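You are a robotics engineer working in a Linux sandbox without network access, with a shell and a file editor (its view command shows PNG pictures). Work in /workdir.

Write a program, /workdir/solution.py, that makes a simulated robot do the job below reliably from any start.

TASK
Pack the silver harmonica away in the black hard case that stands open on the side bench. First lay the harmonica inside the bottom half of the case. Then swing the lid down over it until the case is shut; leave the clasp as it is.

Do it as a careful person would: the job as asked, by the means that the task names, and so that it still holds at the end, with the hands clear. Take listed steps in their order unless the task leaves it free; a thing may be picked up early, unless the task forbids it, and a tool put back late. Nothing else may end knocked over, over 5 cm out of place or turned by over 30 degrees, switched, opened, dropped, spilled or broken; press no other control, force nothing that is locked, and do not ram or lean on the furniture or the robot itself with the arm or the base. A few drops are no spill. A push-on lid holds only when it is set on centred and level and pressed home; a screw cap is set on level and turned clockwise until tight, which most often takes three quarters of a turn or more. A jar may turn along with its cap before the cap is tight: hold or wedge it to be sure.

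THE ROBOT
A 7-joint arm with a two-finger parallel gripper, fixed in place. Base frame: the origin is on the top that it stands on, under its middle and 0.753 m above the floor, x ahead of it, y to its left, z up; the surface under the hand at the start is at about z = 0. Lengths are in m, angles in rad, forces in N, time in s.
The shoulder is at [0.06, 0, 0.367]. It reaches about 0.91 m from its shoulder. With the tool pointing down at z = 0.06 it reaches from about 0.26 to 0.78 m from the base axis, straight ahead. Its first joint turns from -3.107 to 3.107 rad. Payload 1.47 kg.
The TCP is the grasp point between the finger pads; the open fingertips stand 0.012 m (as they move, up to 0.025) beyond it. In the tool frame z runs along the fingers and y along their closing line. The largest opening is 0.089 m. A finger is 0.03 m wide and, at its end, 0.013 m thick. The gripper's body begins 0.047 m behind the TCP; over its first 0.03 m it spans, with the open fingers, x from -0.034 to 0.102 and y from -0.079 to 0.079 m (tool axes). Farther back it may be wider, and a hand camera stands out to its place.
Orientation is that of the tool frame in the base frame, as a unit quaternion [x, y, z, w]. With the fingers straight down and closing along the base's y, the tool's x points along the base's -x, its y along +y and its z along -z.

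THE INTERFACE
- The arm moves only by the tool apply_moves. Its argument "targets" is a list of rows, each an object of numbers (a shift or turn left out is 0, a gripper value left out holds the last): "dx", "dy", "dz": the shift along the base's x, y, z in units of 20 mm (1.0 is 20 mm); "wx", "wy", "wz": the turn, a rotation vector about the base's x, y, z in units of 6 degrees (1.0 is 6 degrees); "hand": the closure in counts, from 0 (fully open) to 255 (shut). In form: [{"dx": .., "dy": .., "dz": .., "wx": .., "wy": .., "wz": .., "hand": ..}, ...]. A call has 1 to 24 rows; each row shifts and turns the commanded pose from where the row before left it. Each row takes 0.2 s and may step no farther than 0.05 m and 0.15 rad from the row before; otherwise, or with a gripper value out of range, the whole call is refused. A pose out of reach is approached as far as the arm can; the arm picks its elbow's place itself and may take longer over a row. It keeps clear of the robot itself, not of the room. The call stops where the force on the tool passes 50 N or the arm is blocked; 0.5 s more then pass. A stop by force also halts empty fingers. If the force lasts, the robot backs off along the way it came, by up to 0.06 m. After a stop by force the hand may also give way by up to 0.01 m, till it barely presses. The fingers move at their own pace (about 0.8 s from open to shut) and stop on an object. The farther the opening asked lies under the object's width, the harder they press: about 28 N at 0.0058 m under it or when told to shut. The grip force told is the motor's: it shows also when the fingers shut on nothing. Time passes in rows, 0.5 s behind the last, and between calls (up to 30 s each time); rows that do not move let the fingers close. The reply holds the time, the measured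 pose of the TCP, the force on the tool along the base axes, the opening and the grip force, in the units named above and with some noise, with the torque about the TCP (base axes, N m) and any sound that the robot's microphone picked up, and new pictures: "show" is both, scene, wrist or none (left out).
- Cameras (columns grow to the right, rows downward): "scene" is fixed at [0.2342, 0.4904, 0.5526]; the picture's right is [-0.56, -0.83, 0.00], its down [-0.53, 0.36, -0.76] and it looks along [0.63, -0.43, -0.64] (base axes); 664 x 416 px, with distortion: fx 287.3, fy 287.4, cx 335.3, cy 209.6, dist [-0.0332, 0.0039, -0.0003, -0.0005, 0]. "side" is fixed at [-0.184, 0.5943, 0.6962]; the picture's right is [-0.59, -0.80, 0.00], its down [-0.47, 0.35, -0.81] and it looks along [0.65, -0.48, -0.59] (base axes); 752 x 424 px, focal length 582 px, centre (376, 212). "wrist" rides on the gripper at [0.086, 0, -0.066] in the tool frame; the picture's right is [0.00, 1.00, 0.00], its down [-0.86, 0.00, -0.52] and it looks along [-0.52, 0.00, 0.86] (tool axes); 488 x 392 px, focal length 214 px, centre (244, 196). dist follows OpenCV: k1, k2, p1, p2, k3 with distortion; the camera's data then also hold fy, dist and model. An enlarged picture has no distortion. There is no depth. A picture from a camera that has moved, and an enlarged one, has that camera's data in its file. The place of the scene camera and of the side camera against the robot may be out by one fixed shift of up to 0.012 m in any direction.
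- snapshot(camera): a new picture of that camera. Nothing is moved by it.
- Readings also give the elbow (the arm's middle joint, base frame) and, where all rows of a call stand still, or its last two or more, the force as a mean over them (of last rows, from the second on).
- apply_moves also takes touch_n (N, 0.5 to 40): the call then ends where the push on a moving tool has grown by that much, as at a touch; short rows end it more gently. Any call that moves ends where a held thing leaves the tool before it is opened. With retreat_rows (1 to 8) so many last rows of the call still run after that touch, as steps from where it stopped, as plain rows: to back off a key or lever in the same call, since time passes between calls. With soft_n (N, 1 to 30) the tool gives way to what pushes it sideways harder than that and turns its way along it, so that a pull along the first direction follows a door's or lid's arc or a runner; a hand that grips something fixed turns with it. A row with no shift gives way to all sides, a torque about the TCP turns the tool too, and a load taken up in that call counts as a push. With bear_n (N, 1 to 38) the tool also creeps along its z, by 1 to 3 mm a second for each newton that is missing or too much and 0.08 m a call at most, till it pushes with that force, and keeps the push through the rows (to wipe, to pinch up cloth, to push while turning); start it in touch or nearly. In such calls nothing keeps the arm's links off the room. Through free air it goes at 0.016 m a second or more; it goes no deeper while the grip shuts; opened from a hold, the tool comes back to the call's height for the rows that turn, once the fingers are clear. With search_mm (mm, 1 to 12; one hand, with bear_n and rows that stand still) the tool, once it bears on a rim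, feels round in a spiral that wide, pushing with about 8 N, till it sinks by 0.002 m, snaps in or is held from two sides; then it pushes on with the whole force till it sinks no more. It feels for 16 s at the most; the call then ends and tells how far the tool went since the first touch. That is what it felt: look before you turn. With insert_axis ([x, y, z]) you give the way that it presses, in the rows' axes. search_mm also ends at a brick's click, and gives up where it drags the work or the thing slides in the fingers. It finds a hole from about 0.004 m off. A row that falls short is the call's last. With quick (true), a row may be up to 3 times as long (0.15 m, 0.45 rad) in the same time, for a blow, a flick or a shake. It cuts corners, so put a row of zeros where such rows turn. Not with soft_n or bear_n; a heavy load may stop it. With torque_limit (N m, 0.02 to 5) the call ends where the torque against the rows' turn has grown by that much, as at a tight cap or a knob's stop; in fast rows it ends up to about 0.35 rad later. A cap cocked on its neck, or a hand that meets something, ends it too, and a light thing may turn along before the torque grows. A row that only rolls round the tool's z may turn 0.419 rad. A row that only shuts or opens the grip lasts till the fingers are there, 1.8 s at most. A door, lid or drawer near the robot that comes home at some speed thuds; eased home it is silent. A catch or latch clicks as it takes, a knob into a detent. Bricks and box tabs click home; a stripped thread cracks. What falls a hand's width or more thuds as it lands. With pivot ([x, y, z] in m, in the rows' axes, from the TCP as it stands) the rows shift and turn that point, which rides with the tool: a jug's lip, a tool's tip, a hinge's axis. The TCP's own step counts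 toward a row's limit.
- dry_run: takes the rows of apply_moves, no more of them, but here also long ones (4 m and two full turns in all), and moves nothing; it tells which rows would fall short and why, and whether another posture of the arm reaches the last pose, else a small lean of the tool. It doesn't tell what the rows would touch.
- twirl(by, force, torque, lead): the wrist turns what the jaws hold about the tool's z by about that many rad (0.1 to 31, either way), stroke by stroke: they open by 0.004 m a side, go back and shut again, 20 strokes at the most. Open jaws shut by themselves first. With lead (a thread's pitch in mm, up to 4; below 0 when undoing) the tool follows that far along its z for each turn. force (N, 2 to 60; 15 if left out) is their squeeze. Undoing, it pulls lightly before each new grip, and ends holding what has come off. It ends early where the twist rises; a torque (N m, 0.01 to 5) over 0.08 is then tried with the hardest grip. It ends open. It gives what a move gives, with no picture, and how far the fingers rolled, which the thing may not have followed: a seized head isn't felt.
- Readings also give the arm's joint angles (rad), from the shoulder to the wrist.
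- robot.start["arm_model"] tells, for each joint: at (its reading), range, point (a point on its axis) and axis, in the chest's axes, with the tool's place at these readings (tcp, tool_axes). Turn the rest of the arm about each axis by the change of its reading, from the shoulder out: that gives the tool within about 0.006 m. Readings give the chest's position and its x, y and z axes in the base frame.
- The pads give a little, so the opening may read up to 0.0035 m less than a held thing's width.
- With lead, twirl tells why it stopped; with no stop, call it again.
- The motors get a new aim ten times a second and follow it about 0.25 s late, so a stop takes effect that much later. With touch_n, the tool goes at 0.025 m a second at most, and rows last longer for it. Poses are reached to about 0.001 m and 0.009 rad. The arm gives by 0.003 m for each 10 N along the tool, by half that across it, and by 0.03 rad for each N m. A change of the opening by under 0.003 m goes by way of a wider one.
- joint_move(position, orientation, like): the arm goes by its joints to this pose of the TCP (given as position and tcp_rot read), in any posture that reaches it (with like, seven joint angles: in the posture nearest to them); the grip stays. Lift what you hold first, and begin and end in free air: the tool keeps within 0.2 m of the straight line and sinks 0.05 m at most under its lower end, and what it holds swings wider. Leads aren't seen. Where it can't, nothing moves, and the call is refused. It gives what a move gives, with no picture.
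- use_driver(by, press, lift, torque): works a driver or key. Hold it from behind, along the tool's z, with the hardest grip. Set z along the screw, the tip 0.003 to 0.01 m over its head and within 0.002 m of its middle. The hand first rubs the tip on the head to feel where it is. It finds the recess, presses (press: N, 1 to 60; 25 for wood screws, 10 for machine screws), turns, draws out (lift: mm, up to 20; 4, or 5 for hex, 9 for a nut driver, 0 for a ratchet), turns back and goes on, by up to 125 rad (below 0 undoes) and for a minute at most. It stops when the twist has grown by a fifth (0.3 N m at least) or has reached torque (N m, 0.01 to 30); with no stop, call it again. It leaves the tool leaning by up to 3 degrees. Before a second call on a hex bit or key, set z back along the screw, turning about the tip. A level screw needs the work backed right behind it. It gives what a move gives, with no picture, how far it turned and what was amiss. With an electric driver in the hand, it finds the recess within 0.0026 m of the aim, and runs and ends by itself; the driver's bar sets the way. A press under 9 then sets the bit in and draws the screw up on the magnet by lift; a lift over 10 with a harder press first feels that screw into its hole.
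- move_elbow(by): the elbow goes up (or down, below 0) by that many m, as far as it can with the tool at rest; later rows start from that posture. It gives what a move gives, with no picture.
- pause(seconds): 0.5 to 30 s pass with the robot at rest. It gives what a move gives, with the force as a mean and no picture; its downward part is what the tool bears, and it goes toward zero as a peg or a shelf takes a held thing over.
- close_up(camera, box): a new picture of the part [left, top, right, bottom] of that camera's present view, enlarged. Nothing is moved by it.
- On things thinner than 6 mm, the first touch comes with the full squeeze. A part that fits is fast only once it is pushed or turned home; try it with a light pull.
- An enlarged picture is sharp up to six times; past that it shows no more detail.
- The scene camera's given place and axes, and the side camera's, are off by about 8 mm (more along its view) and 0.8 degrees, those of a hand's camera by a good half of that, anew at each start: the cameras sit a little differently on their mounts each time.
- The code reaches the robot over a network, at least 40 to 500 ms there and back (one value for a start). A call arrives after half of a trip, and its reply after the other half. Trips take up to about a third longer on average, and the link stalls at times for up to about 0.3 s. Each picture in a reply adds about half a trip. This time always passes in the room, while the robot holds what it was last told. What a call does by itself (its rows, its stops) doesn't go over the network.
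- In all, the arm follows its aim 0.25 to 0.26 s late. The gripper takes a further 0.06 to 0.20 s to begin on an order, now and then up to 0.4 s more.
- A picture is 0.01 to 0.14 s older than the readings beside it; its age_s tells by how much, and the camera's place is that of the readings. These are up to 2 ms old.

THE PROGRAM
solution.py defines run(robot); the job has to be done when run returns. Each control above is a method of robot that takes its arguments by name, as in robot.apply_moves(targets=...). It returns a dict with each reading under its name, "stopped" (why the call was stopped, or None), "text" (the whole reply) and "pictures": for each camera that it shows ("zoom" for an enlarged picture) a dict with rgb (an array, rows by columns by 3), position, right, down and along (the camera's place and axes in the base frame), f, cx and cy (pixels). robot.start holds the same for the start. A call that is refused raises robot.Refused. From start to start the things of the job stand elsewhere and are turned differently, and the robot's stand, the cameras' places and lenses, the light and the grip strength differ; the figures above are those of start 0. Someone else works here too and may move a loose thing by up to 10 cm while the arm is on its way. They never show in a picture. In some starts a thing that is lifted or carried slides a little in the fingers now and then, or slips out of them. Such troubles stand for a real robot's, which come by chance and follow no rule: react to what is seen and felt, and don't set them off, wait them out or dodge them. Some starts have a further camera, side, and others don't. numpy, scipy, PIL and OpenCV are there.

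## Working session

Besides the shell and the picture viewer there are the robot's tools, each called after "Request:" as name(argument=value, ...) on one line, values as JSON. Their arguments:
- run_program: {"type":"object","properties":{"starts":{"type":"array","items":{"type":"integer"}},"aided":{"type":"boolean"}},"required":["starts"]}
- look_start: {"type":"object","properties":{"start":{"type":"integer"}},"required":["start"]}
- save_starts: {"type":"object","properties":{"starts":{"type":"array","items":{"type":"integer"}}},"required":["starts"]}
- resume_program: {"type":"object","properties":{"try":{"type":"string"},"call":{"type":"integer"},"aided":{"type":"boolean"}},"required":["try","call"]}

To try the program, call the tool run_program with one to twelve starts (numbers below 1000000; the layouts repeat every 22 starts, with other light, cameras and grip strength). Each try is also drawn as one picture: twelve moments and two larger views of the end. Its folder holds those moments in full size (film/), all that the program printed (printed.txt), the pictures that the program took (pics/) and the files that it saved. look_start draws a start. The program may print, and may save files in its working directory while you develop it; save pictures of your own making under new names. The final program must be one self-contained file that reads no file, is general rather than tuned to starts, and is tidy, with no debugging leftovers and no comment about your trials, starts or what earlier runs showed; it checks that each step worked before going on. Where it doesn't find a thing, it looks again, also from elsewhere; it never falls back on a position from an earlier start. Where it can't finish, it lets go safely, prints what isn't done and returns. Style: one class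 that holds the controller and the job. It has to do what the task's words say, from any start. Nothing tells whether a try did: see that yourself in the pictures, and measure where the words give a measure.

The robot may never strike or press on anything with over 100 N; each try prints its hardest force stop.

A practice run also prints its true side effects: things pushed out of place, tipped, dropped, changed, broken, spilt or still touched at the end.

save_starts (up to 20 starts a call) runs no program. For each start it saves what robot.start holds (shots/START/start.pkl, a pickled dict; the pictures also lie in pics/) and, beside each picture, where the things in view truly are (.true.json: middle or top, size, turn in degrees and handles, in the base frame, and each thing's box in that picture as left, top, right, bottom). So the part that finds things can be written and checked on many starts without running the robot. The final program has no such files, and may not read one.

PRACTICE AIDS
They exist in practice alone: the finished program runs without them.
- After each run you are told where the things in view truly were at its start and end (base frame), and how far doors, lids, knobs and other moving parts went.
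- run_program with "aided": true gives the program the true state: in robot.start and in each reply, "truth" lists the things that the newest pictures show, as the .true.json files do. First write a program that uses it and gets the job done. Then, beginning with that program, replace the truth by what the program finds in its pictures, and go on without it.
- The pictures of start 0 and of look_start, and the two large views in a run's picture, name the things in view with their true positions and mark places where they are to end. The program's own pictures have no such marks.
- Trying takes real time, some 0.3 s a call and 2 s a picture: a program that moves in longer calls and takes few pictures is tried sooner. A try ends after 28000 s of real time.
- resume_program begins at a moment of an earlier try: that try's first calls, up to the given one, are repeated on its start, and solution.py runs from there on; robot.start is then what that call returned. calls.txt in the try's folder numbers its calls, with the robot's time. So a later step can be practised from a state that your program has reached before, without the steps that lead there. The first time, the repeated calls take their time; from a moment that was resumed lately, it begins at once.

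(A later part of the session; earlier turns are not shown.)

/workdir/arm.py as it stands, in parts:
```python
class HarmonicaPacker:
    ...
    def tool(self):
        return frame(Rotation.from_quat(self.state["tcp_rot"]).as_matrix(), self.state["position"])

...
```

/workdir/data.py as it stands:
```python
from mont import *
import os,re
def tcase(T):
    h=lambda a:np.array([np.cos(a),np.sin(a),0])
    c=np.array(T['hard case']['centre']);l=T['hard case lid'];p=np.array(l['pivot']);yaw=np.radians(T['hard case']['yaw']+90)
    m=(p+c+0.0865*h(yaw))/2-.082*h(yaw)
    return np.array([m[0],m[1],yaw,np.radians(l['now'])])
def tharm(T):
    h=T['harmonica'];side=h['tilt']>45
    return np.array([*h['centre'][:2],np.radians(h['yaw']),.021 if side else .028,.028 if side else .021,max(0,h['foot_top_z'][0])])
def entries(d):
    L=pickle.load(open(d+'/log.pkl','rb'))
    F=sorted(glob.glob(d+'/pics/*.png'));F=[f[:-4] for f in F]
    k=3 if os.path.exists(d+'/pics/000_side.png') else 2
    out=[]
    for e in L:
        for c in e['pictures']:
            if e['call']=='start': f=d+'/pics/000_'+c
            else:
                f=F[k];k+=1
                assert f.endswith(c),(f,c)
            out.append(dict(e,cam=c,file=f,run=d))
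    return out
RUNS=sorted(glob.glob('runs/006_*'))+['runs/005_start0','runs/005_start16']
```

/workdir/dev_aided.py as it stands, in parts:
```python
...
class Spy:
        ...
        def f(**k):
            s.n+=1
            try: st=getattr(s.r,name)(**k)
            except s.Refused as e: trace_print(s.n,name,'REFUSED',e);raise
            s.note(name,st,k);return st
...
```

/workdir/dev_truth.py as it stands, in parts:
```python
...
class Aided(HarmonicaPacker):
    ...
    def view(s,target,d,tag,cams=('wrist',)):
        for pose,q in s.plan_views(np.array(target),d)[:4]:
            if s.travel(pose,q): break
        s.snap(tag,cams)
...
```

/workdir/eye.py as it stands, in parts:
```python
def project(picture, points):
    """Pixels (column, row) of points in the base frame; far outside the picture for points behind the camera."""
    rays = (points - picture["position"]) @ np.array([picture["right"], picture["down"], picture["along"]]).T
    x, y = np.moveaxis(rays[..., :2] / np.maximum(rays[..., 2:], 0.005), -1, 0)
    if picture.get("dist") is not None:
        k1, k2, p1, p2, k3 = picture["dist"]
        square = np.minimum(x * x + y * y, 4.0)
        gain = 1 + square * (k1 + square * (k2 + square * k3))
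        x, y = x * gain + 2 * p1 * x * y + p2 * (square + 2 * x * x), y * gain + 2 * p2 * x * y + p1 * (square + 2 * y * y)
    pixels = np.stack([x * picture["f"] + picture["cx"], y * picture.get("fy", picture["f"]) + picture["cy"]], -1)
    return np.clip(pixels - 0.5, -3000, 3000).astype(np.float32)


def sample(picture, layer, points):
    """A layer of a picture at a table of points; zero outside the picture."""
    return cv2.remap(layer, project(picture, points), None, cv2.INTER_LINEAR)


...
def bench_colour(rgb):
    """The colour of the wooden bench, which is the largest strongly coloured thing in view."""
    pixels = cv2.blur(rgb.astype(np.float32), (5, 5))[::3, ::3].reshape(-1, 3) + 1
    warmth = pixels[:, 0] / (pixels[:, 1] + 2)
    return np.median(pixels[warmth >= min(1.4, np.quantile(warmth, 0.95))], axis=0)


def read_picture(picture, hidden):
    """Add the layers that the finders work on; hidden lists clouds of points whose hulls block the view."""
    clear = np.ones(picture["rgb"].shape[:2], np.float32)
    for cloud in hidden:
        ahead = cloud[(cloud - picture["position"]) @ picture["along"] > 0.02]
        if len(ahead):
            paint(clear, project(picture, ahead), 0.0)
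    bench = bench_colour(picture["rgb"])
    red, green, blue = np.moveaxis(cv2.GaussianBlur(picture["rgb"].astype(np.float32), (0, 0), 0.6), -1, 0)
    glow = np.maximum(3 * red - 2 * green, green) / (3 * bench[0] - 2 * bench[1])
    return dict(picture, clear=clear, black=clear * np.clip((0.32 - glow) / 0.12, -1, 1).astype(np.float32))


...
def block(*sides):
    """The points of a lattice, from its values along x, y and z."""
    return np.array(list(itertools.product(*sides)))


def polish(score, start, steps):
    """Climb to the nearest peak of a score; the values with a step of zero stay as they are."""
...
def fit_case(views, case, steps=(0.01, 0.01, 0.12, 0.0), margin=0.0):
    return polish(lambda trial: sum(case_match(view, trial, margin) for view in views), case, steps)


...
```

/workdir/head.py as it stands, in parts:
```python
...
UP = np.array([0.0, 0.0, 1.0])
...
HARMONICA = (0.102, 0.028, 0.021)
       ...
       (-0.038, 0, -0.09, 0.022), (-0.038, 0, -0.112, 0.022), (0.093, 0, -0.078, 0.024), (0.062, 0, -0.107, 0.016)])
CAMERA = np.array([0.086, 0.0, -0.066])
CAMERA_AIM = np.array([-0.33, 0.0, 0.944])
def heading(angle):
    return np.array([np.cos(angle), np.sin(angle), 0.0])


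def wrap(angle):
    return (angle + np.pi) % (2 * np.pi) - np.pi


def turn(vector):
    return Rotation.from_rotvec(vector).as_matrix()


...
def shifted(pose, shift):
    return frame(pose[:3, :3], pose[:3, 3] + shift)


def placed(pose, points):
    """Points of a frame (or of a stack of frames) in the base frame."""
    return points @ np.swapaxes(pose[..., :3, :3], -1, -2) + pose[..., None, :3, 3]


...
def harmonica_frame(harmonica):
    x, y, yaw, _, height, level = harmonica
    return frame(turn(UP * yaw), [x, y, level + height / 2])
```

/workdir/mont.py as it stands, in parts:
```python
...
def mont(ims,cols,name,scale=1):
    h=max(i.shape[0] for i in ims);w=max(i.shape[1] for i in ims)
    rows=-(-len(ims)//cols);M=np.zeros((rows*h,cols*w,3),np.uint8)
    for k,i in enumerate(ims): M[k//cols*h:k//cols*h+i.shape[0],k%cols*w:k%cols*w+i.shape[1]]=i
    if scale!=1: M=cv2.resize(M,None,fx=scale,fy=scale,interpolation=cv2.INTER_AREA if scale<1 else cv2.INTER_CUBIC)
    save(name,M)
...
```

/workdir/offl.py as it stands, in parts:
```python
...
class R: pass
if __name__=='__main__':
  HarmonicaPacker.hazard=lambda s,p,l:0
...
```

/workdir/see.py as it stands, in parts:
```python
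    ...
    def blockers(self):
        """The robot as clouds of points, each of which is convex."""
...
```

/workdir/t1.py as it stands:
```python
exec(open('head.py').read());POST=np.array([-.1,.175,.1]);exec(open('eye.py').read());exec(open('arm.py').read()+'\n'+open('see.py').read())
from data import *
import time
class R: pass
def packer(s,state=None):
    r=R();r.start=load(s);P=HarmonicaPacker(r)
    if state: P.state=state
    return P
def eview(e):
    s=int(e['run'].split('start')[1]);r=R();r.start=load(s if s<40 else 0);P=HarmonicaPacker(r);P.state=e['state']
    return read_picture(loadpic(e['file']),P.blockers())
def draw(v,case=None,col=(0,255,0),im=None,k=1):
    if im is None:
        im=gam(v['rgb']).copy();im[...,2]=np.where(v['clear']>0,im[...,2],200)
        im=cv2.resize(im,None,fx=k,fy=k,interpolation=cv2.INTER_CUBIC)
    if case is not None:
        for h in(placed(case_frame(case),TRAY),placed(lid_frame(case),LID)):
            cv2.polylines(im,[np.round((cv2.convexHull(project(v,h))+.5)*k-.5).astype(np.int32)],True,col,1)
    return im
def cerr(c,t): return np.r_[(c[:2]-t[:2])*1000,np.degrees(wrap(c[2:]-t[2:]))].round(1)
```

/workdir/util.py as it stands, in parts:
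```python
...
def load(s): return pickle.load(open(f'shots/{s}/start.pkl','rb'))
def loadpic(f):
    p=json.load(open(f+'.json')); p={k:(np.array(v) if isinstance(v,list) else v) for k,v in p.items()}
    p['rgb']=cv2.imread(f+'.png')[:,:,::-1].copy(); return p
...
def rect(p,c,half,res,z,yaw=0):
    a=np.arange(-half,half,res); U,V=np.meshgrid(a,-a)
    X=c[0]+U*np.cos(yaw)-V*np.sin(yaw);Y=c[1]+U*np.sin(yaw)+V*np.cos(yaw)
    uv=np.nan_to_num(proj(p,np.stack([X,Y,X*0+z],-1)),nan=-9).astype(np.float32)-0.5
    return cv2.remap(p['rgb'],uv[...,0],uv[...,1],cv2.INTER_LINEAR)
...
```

View /workdir/pics/m1.png

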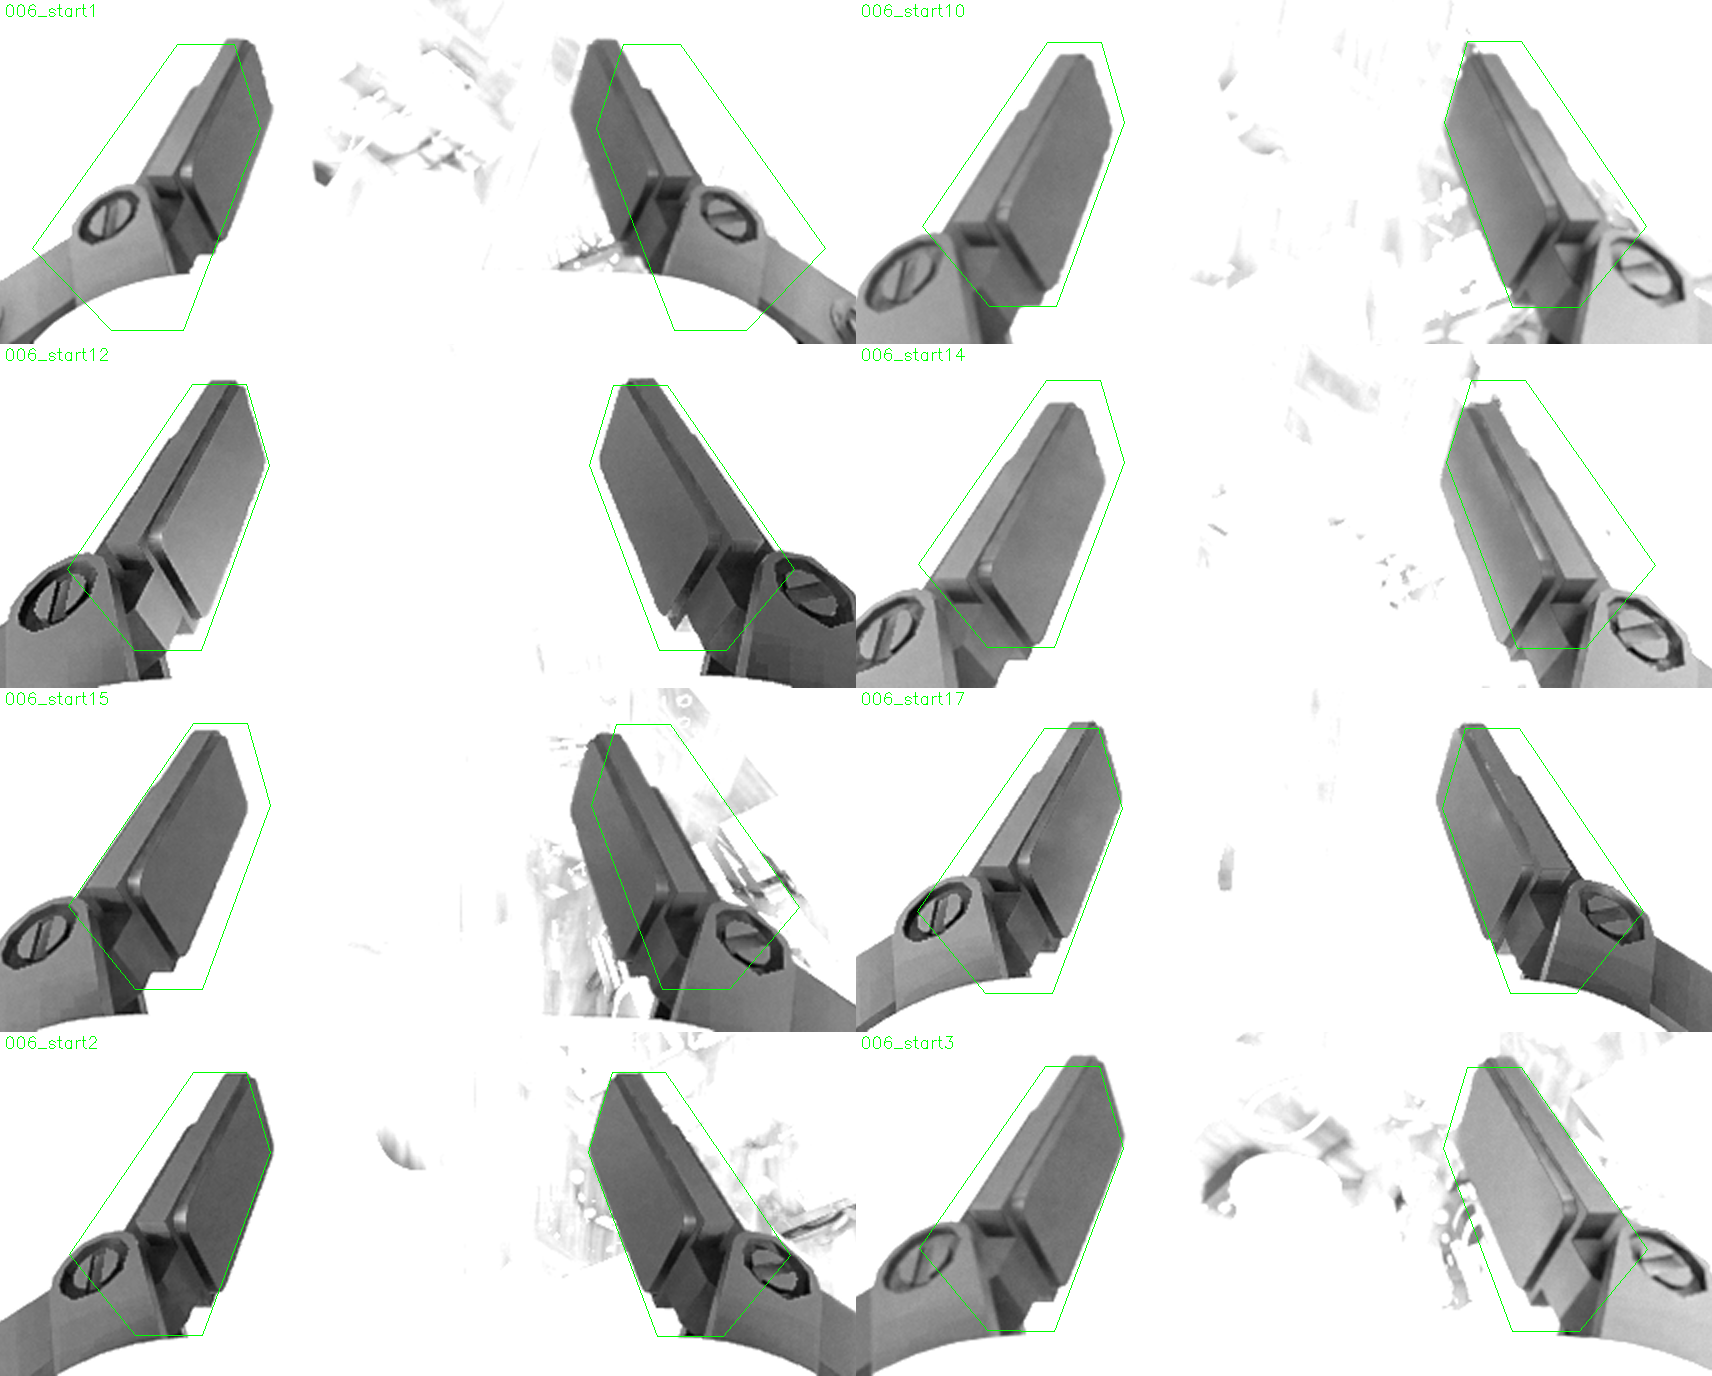

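```bash
cd /workdir && cat > t7.py <<'E'
exec(open('t1.py').read())
def edges(p):
    xh,y0,zt,t1,t2,zb=p
    corners=np.array([(-xh,y0,zb),(-xh,y0,zt),(xh,y0,zt),(xh,y0+t1,zt),(xh,y0+t2,zb)])
    half=np.vstack([np.linspace(a,b,10)[1:-1] for a,b in zip(corners,corners[1:])])
    return np.vstack([half,half*[1,-1,1]])
D=[]
for d in RUNS:
    E=[e for e in entries(d) if e['cam']=='wrist'][:3]
    V=[eview(e) for e in E]
    m=np.max([v['rgb'][...,0]/bench_colour(v['rgb'])[0] for v in V],0).astype(np.float32)
    m=cv2.GaussianBlur(np.clip(m,.55,.9),(0,0),1.5);g=np.hypot(*np.gradient(m))/.35*1.5*2.5
    P=packer(0,E[2]['state'])
    D.append([d,V[2],g,P.tool,tcase(E[2]['T']),np.zeros(3),V[1],packer(0,E[1]['state']).tool])
def sc(x,p,S): return sample(x[1],x[2],placed(x[3],edges(p)-np.atleast_2d(S)[:,None])).mean(1)
p=np.array([.0145,.0445,.011,.0065,.011,-.025])
G=block(*[np.arange(-.01,.0101,.0015)]*3)
for it in range(5):
    for x in D:
        s=G[np.argmax(sc(x,p,G))];x[5]=polish(lambda s:sc(x,p,s)[0],s,(.001,)*3)[0]
    p=polish(lambda p:sum(sc(x,p,x[5])[0] for x in D),p,(.0005,0,0,.001,.001,0))[0]
    print(p.round(4),np.mean([x[5] for x in D],0).round(4))
R=[]
for d,v,g,T,tc,s,v1,T1 in D:
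    c0=fit_case([v],tc)[0];c1=fit_case([dict(v,position=v['position']+T[:3,:3]@s)],tc)[0]
    c2=fit_case([dict(v1,position=v1['position']+T1[:3,:3]@s)],tc)[0]
    print(d[5:],(s*1000).round(1),'%.2f'%sc([d,v,g,T],p,s)[0],cerr(c0,tc)[:3],cerr(c1,tc)[:3],cerr(c2,tc)[:3]);R.append([cerr(c,tc)[:3] for c in(c0,c1,c2)])
print(np.sqrt((np.array(R)**2).mean(0)),np.mean(R,0))
E
python3 t7.py
```

```text
[ 0.0145  0.0445  0.011   0.0074  0.0092 -0.025 ] [0.0007 0.     0.0004]
[ 0.0145  0.0445  0.011   0.0073  0.0091 -0.025 ] [0.0005 0.     0.0005]
[ 0.0145  0.0445  0.011   0.0072  0.0091 -0.025 ] [0.0005 0.     0.0005]
[ 0.0145  0.0445  0.011   0.0072  0.009  -0.025 ] [0.0004 0.     0.0006]
[ 0.0145  0.0445  0.011   0.0071  0.009  -0.025 ] [0.0004 0.     0.0006]
006_start1 [ 10.2   2.3 -13.3] 0.85 [ 0.9 -6.6 -0.8] [ 2.5  1.3 -0.6] [ 3.5  3.1 -3.4]
006_start10 [2.1 2.4 3.2] 0.77 [-4.  -2.1  0. ] [-1.  -1.6 -0.1] [-1.4 -1.8 -1.8]
006_start12 [-2.8 -1.7  1.4] 0.86 [ 0.1 -2.   1.2] [-2.2  0.6  1.2] [-4.5  3.2  0.5]
006_start14 [1.2 1.9 4.8] 0.77 [-2.7 -0.7  1.4] [-0.8  0.5  2. ] [-1.5  0.3  2.1]
006_start15 [ 1.6  4.2 -0.8] 0.79 [-2.3  2.5 -0.5] [ 1.4  0.3 -0.5] [ 1.7  2.5 -1.5]
006_start17 [ 1.8  2.1 -4.2] 0.83 [-0.9 -0.4 -1. ] [-0.8 -1.3 -0.8] [ 0.6 -0.  -0.2]
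006_start2 [ 3.3 -0.9 -2.7] 0.86 [-2.5 -4.9 -0.2] [-0.9 -1.2 -0.6] [-1.6 -2.7 -3.5]
006_start3 [-5.6 -2.1 -0.6] 0.71 [ 7.3 -0.7 -1.9] [ 1.5 -3.  -2. ] [ 4.3 -3.8 -4. ]
006_start5 [-3.2 -1.8  3.9] 0.85 [ 4.5 -1.  -0. ] [ 2.1 -0.5  0.3] [ 6.1 -1.8 -1.2]
006_start6 [-2.7 -5.   6. ] 0.81 [ 3.1 -3.  -0.8] [ 0.5 -0.7 -1.1] [ 0.2  0.4 -2. ]
006_start7 [-1.1 -2.7  2.4] 0.83 [ 3.4  1.5 -0.2] [0.7 1.8 0.1] [ 0.3  2.4 -1. ]
006_start8 [ 3.6 -0.3 -3. ] 0.87 [-3.8 -4.6 -0.1] [-1.5 -2.  -0.1] [-2.9 -1.6  0. ]
005_start0 [0.8 1.4 1. ] 0.85 [-2.6 -2.3  0.1] [-1.  -2.8  0.2] [-2.8 -4.7 -0.8]
005_start16 [-3.3  0.5  9.7] 0.86 [ 0.3  3.7 -0.7] [-2.   1.2 -1. ] [-6.2 -3.7 -3.2]
[[3.3        3.11402358 0.85063002]
 [1.48299889 1.56616    0.97906661]
 [3.3062711  2.65464552 2.19284551]] [[ 0.05714286 -1.47142857 -0.25      ]
 [-0.10714286 -0.52857143 -0.21428571]
 [-0.3        -0.58571429 -1.42857143]]
```

```bash
cd /workdir && cat >> eye.py <<'E'


def lens_shift(pictures, tool):
    """How far the hand's camera sits from its given place (tool axes), from the outline of the open fingertips.

    The pictures show the fingers against different backgrounds; the last was taken with the tool at the given pose.
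    """
    light = np.max([picture["rgb"][..., 0] / bench_colour(picture["rgb"])[0] for picture in pictures], axis=0)
    edges = np.hypot(*np.gradient(cv2.GaussianBlur(np.clip(light, 0.55, 0.9).astype(np.float32), (0, 0), 1.5)))
    outline = np.vstack([np.linspace(a, b, 10)[1:-1] for a, b in zip(FINGER_EDGE, FINGER_EDGE[1:])])
    outline = np.vstack([outline, outline * [1, -1, 1]])

    def match(shifts):
        return 10 * sample(pictures[-1], edges, placed(tool, outline - shifts[:, None])).mean(1)

    shifts = block(*[np.arange(-0.015, 0.016, 0.0015)] * 3)
    shift, quality = polish(lambda trial: match(trial[None])[0], shifts[match(shifts).argmax()], (0.001,) * 3)
    return shift if quality > 0.5 else np.zeros(3)
E
python3 - <<'E'
s=open('/workdir/head.py').read()
s=s.replace("CAMERA = np","FINGER_EDGE = np.array([(-0.0145, 0.0445, -0.025), (-0.0145, 0.0445, 0.011), (0.0145, 0.0445, 0.011),\n                        (0.0145, 0.0516, 0.011), (0.0145, 0.0535, -0.025)])\nCAMERA = np",1)
open('/workdir/head.py','w').write(s)
E
cat > hd.py <<'E'
exec(open('t1.py').read())
def hdata(runs=RUNS,tags=('survey','harm','watch')):
    D=[]
    for d in runs:
        E=[e for e in entries(d) if e['cam']=='wrist']
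        s=lens_shift([loadpic(e['file']) for e in E[:3]],packer(0,E[2]['state']).tool)
        for e in E:
            if e['tag'] in tags:
                P=packer(0,e['state']);p=loadpic(e['file']);p['position']=p['position']+P.tool[:3,:3]@s
                D.append(dict(name=d[5:].replace('start','')+' '+e['tag'][0]+str(e['n']),tag=e['tag'],pic=p,B=P.blockers(),h=tharm(e['T']),case=tcase(e['T']),tool=P.tool))
    return D
if __name__=='__main__':
    D=hdata();pickle.dump(D,open('hd.pkl','wb'));print(len(D))
    ims=[]
    for x in D:
        h=x['h'];im=rect(x['pic'],h[:2],.08,.0008,h[5]+.019,h[2])[50:150]
        cv2.rectangle(im,(100-64,50-18),(100+64,50+18),(0,255,0),1) if 0 else None
        im=np.ascontiguousarray(im)
        for a in(-64,64):
            for b in(-18,18): cv2.circle(im,(100+a,50+b),1,(0,255,0),-1)
        cv2.putText(im,x['name'][4:],(2,10),0,.35,(0,255,0),1);ims.append(im)
    mont(ims,9,'m1')
E
python3 hd.py
```

```text
88
```

View /workdir/pics/m1.png

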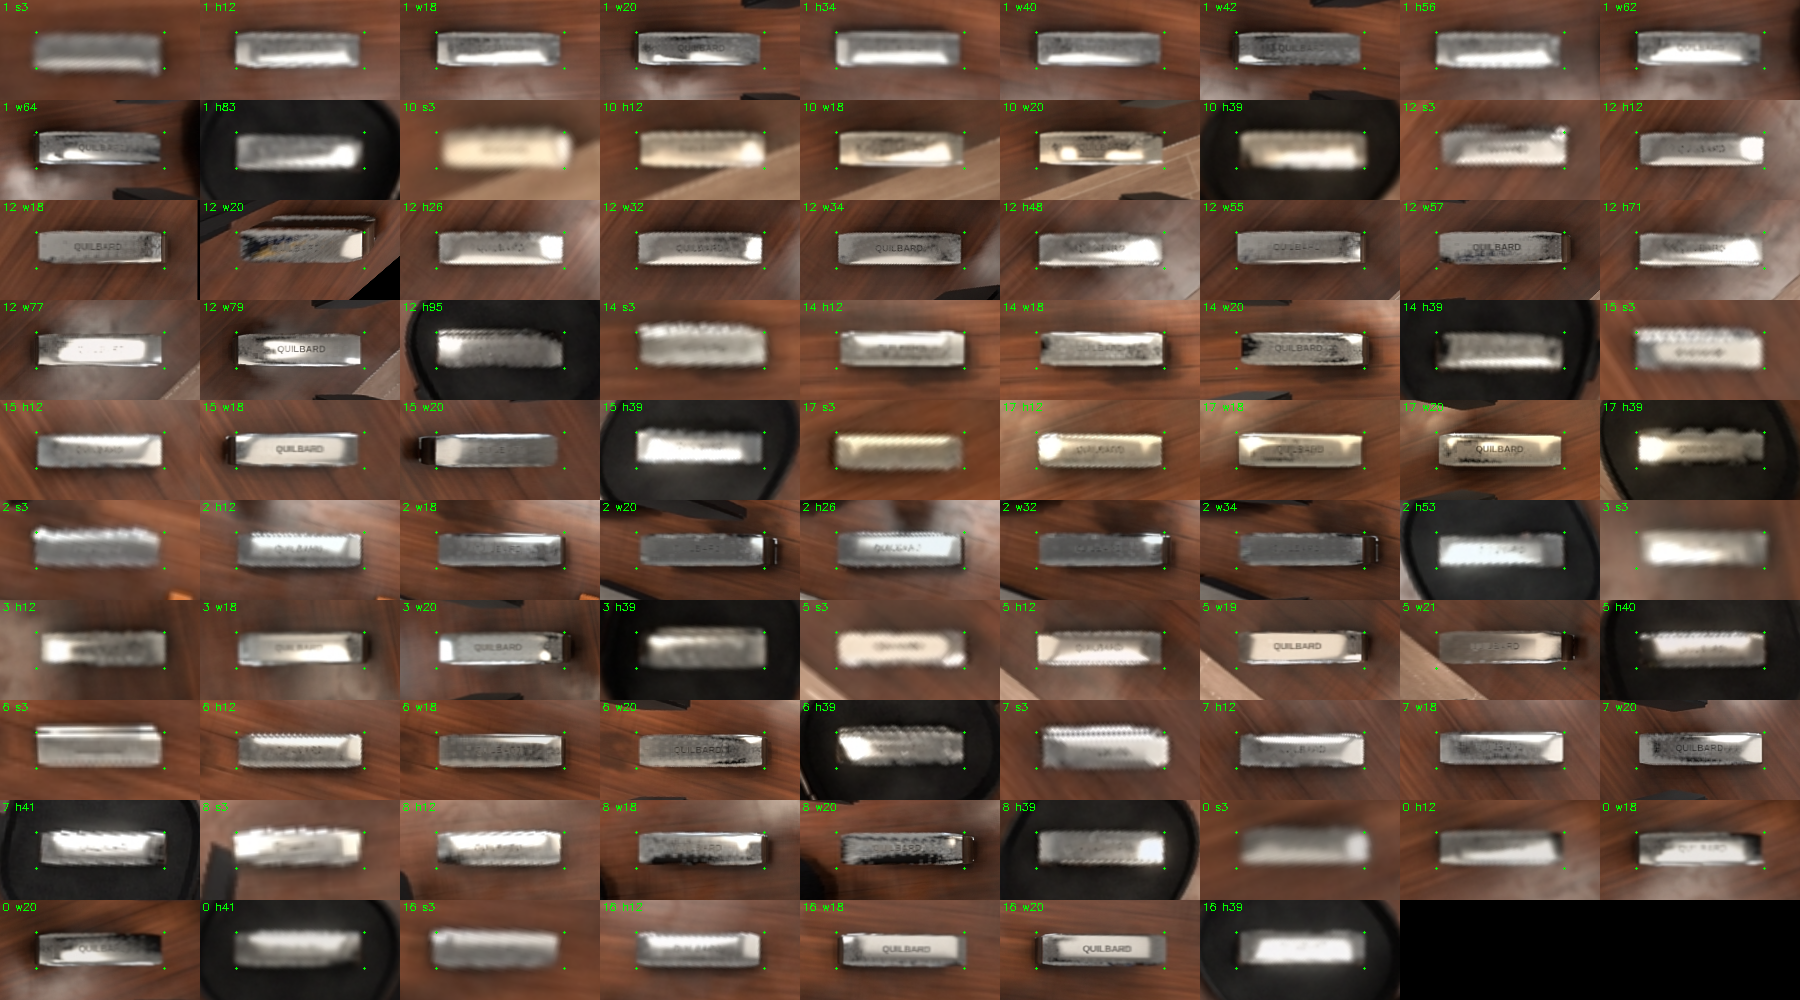

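```bash
cd /workdir && python3 - <<'E'
s=open('eye.py').read()
s=s.replace('''    return dict(picture, clear=clear, black=clear * np.clip((0.32 - glow) / 0.12, -1, 1).astype(np.float32))
''','''    tones = np.log((np.dstack([red, green, blue]) + 5) / (bench + 5))
    layers = {"clear": clear, "black": clear * np.clip((0.32 - glow) / 0.12, -1, 1),
              "grey": tones @ [-2, 1, 1], "light": tones[..., 1]}
    return dict(picture, **{name: layer.astype(np.float32) for name, layer in layers.items()})
''')
s+='''

def harmonica_match(view, harmonica):
    """How well a grey plate with an edge all round shows at the harmonica's top, from 0 to 1."""
    top = shifted(harmonica_frame(harmonica), (harmonica[4] / 2 - 0.002) * UP)
    half = np.array([HARMONICA[0] - 0.004, harmonica[3] - 0.003, 0]) / 2
    step = max(0.002, 1.3 * np.linalg.norm(top[:3, 3] - view["position"]) / view["f"])
    run = np.linspace(-0.9, 0.9, 12)
    sides = np.stack([block(run, [-1], [0]), block(run, [1], [0]), block([-1], 0.7 * run, [0]), block([1], 0.7 * run, [0])])
    outward = step * np.array([[0, -1, 0], [0, 1, 0], [-1, 0, 0], [1, 0, 0]])[:, None]
    face = block(run, (-0.6, -0.2, 0.2, 0.6), [0]).reshape(4, -1, 3)
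    points = placed(top, np.vstack([sides * half - outward, sides * half + outward, face * half]))
    clear, grey, light = (sample(view, view[name], points).reshape(3, 4, -1) for name in ("clear", "grey", "light"))
    brighter = light[0] - light[1]
    edge = np.tanh(np.hypot(np.maximum(np.minimum(grey[0], 1.2) - grey[1], 0), np.maximum(brighter, -0.5 * brighter)) / 0.5)
    edge = np.where(clear[0] * clear[1] > 0.9, edge, 0.3).mean(1)
    silver = np.clip(np.minimum(grey[2] - 0.2, 1.9 - grey[2]) / 0.35, 0, 1)
    return np.prod(edge ** [0.3, 0.3, 0.2, 0.2]) * np.where(clear[2] > 0.9, silver, 0.6).mean()


def fit_harmonica(view, harmonica):
    return polish(lambda trial: harmonica_match(view, trial), harmonica, (0.004, 0.004, 0.07, 0, 0, 0))


def spot_harmonicas(view, middle, reach, level):
    """Bright grey bars of the harmonica's size within reach of the middle, lying at this level; best first."""
    cell = 0.003
    run = np.arange(-reach, reach, cell)
    table = block(middle[0] + run, middle[1] + run, [level + HARMONICA[2] - 0.002]).reshape(len(run), -1, 3)
    silver = view["clear"] * np.clip(view["grey"] / 0.8, 0, 1) * np.clip((view["light"] + 0.7) / 1.8, 0, 1.2)
    silver = sample(view, silver, table)
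    near = block(*[cell * np.arange(-22, 23)] * 2, [0]).reshape(45, 45, 3)
    yaws = np.radians(range(0, 180, 10))
    answers = []
    for yaw in yaws:
        along, across = near @ heading(yaw), near @ heading(yaw + np.pi / 2)
        beyond = np.abs(along) - HARMONICA[0] / 2, np.abs(across) - HARMONICA[1] / 2
        parts = [np.maximum(*beyond) < -0.002]
        parts += [(beyond[0] < 0) & (np.abs(side * across - HARMONICA[1] / 2 - 0.008) < 0.005) for side in (-1, 1)]
        parts += [(beyond[1] < 0) & (np.abs(side * along - HARMONICA[0] / 2 - 0.008) < 0.005) for side in (-1, 1)]
        inner, *outer = (cv2.filter2D(silver, -1, part / part.sum()) for part in parts)
        answers.append(inner - (np.mean(outer, axis=0) + np.max(outer, axis=0)) / 2)
    best = np.max(answers, axis=0)
    peaks = np.argwhere((best == ndimage.maximum_filter(best, 13)) & (best > 0.05))
    peaks = sorted(map(tuple, peaks), key=lambda peak: -best[peak])[:8]
    return [(np.array([*table[peak][:2], yaws[np.argmax([answer[peak] for answer in answers])], *HARMONICA[1:], level]), best[peak])
            for peak in peaks]
'''
open('eye.py','w').write(s)
E
cat > t8.py <<'E'
exec(open('t1.py').read())
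D=pickle.load(open('hd.pkl','rb'))
def herr(h,t): return np.r_[(turn(-UP*t[2])@np.r_[h[:2]-t[:2],0])[:2]*1000,np.degrees(wrap(2*(h[2]-t[2]))/2)].round(1)
ims=[]
for x in D:
    v=read_picture(x['pic'],x['B']);t=x['h']
    if x['tag']=='watch':
        h,s=fit_harmonica(v,t+[.003,-.002,.03,0,0,0]);print(x['name'][4:],herr(h,t),'%.2f'%s,end=' | ');continue
    t0=time.time();C=spot_harmonicas(v,v['position'][:2],.7 if x['tag']=='survey' else .3,t[5]);F=[fit_harmonica(v,c) for c,_ in C]
    ok=[np.linalg.norm(f[0][:2]-t[:2])<.015 for f in F]
    T=[(herr(f[0],t),'%.2f %.2f'%(c[1],f[1])) for c,f,o in zip(C,F,ok) if o]
    W=sorted([(round(float(f[1]),2),round(float(c[1]),2),i) for i,(c,f,o) in enumerate(zip(C,F,ok)) if not o])[::-1]
    print('\n',x['name'][4:],*(T[0] if T else ['MISS']),[w[:2] for w in W[:2]],end=' || ')
    for w in W[:2]:
        if w[0]>.5:
            h=F[w[2]][0];im=np.ascontiguousarray(rect(v,h[:2],.1,.001,.019,h[2])[40:160]);cv2.rectangle(im,(51,48),(149,72),(0,255,0),1);ims.append(lab(im,w[:2]))
mont(ims[:54],9,'m1')
E
python3 t8.py
```

```text
 1 s3 [-3.  -1.4 -0.8] 0.73 0.95 [(0.66, 0.26), (0.65, 0.27)] || 
 1 h12 [-2.   0.7 -0. ] 0.72 0.92 [(0.18, 0.16), (0.18, 0.13)] || 1 w18 [-1.7  1.3 -0.1] 0.96 | 1 w20 [-1.2  1.6 -0.4] 0.99 | 
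 1 h34 [-2.   1.7  0.2] 0.65 0.94 [(0.57, 0.41), (0.38, 0.24)] || 1 w40 [-1.1  1.3 -0.2] 0.98 | 1 w42 [-1.2  1.2 -0.1] 0.99 | 
 1 h56 [-1.8  0.5 -0.2] 0.54 0.88 [(0.51, 0.31), (0.43, 0.35)] || 1 w62 [-0.8  2.  -0.3] 0.91 | 1 w64 [-1.   1.6 -0.2] 0.97 | 
 1 h83 [-1.1 -1.3 -0.1] 0.80 0.97 [(0.54, 0.37), (0.53, 0.33)] || 
 10 s3 [4.9 1.  0.7] 0.58 0.89 [(0.8, 0.33), (0.79, 0.41)] || 
 10 h12 [ 1.6  1.  -0. ] 0.52 0.87 [(0.43, 0.34), (0.22, 0.18)] || 10 w18 [ 1.   1.  -0.6] 0.89 | 10 w20 [ 0.4  1.4 -0.7] 0.92 | 
 10 h39 [ 2.2  0.8 -1.2] 0.84 0.90 [(0.57, 0.37), (0.49, 0.38)] || 
 12 s3 [ 2.4  2.8 -0.3] 0.71 0.95 [(0.8, 0.4), (0.61, 0.4)] || 
 12 h12 [ 1.   0.9 -0.8] 0.38 0.95 [(0.39, 0.29), (0.38, 0.29)] || 12 w18 [-1.6  2.4 -0.6] 0.98 | 12 w20 [1.1 3.4 0.5] 0.68 | 
 12 h26 [ 0.4  1.7 -0.9] 0.48 0.97 [(0.25, 0.16), (0.21, 0.16)] || 12 w32 [-0.3  1.4 -0.4] 1.00 | 12 w34 [-0.8  1.4 -0.2] 1.00 | 
 12 h48 [-0.7  0.8 -0.8] 0.28 0.87 [(0.45, 0.32), (0.26, 0.19)] || 12 w55 [-1.4  2.2  0.5] 0.99 | 12 w57 [-0.6  2.1 -0.9] 0.97 | 
 12 h71 [-0.3  0.5 -1. ] 0.26 0.84 [(0.5, 0.45), (0.43, 0.38)] || 12 w77 [ 0.1 -0.9 -1.1] 0.81 | 12 w79 [-0.3 -0.6  0.4] 0.90 | 
 12 h95 [-0.2 -1.3  0.4] 0.68 0.90 [(0.56, 0.24), (0.46, 0.16)] || 
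 14 s3 [ 2.   4.4 -0.4] 0.79 0.90 [(0.71, 0.39), (0.63, 0.46)] || 
 14 h12 [1.2 1.3 0.3] 0.75 0.96 [(0.56, 0.34), (0.48, 0.33)] || 14 w18 [ 2.   1.2 -0.5] 0.98 | 14 w20 [2.1 1.6 0.2] 0.98 | 
 14 h39 [ 1.2 -0.6 -1.6] 0.75 0.90 [(0.71, 0.54), (0.56, 0.22)] || 
 15 s3 [-1.   1.7 -0.4] 0.81 0.94 [(0.67, 0.48), (0.65, 0.31)] || 
 15 h12 [-0.8 -0.4  0.6] 0.69 0.97 [(0.44, 0.35), (0.28, 0.14)] || 15 w18 [-2.5  0.7  0. ] 0.96 | 15 w20 [-2.7 -0.1  0.3] 0.95 | 
 15 h39 [-0.6  2.9 -1.2] 0.72 0.97 [(0.61, 0.34), (0.55, 0.34)] || 
 17 s3 [-0.6 -1.6 -0.3] 0.82 0.98 [(0.78, 0.38), (0.73, 0.41)] || 
 17 h12 [-0.5 -0.2 -0.8] 0.56 0.97 [(0.26, 0.17), (0.25, 0.38)] || 17 w18 [ 0.1  0.3 -1.1] 0.99 | 17 w20 [-0.   0.4  0. ] 0.99 | 
 17 h39 [0.6 4.  0.5] 0.70 0.96 [(0.57, 0.23), (0.46, 0.29)] || 
 2 s3 [-2.7  2.1 -0.1] 0.71 0.93 [(0.73, 0.32), (0.71, 0.43)] || 
 2 h12 [-1.2  0.  -0.4] 0.47 0.90 [(0.5, 0.36), (0.44, 0.32)] || 2 w18 [-0.2  0.6 -0.2] 0.98 | 2 w20 [0.5 0.5 0.2] 0.98 | 
 2 h26 [-1.1  0.8 -0.7] 0.48 0.89 [(0.57, 0.37), (0.43, 0.34)] || 2 w32 [-0.1  0.7 -0.2] 0.97 | 2 w34 [ 0.1  1.  -0. ] 0.98 | 
 2 h53 [ 0.7 -0.   0.8] 0.72 0.96 [(0.54, 0.32), (0.5, 0.25)] || 
 3 s3 [4.1 2.1 0.6] 0.51 0.89 [(0.8, 0.45), (0.65, 0.3)] || 
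 3 h12 [ 2.6  1.6 -0.4] 0.33 0.91 [(0.55, 0.42), (0.52, 0.37)] || 3 w18 [-0.   1.8  1.4] 0.94 | 3 w20 [-0.3  1.5  1. ] 0.97 | 
 3 h39 [ 5.3 -0.7 -0. ] 0.76 0.87 [(0.52, 0.26), (0.44, 0.23)] || 
 5 s3 [0.5 1.3 0.2] 0.75 0.97 [(0.64, 0.38), (0.55, 0.31)] || 
 5 h12 [-0.8  1.9  0.5] 0.53 0.94 [(0.47, 0.4), (0.42, 0.37)] || 5 w19 [-0.6  2.1  0.3] 0.90 | 5 w21 [-0.6  2.2 -1.2] 0.94 | 
 5 h40 [ 1.5  1.4 -2.4] 0.77 0.85 [(0.57, 0.23), (0.46, 0.27)] || 
 6 s3 [-0.8  3.3 -0.1] 0.78 0.92 [(0.8, 0.34), (0.76, 0.42)] || 
 6 h12 [-0.4 -0.2 -0.2] 0.78 0.98 [(0.56, 0.34), (0.54, 0.4)] || 6 w18 [ 0.  -0.1 -0.2] 0.99 | 6 w20 [-0.4 -0.2 -0.4] 0.99 | 
 6 h39 [ 1.1  4.9 -2.1] 0.76 0.92 [(0.69, 0.5), (0.58, 0.2)] || 
 7 s3 [ 4.5  2.8 -0.1] 0.76 0.88 [(0.88, 0.31), (0.79, 0.42)] || 
 7 h12 [1.  0.  0.5] 0.69 0.98 [(0.22, 0.19), (0.17, 0.16)] || 7 w18 [0.9 1.7 0.3] 0.99 | 7 w20 [1.  1.1 0.6] 0.99 | 
 7 h41 [2.4 1.9 0.9] 0.72 0.92 [(0.58, 0.35), (0.48, 0.25)] || 
 8 s3 [-2.8  3.2  0.1] 0.62 0.94 [(0.7, 0.36), (0.61, 0.29)] || 
 8 h12 [-1.2  1.9 -0.3] 0.50 0.91 [(0.55, 0.34), (0.43, 0.39)] || 8 w18 [-0.2  2.  -1.1] 0.98 | 8 w20 [2.  1.7 0.6] 0.97 | 
 8 h39 [ 0.9  2.5 -0.6] 0.72 0.98 [(0.59, 0.21), (0.53, 0.21)] || 
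 0 s3 [ 4.   3.8 -0.1] 0.75 0.92 [(0.77, 0.48), (0.73, 0.29)] || 
 0 h12 [-1.   2.4  0.2] 0.52 0.80 [(0.45, 0.44), (0.4, 0.2)] || 0 w18 [-1.3  1.3  0.1] 0.86 | 0 w20 [-1.   1.  -0.8] 0.95 | 
 0 h41 [-2.7  1.4  1.3] 0.75 0.91 [(0.52, 0.32), (0.52, 0.3)] || 
 16 s3 [-4.3  0.9 -0.9] 0.78 0.95 [(0.82, 0.48), (0.68, 0.33)] || 
 16 h12 [-1.9  0.5 -0.3] 0.63 0.91 [(0.41, 0.42), (0.31, 0.16)] || 16 w18 [ 3.5  0.1 -0.6] 0.97 | 16 w20 [ 3.8  0.5 -0. ] 0.96 | 
 16 h39 [1.7 2.7 0. ] 0.79 0.92 [(0.48, 0.25), (0.47, 0.25)] || 
```

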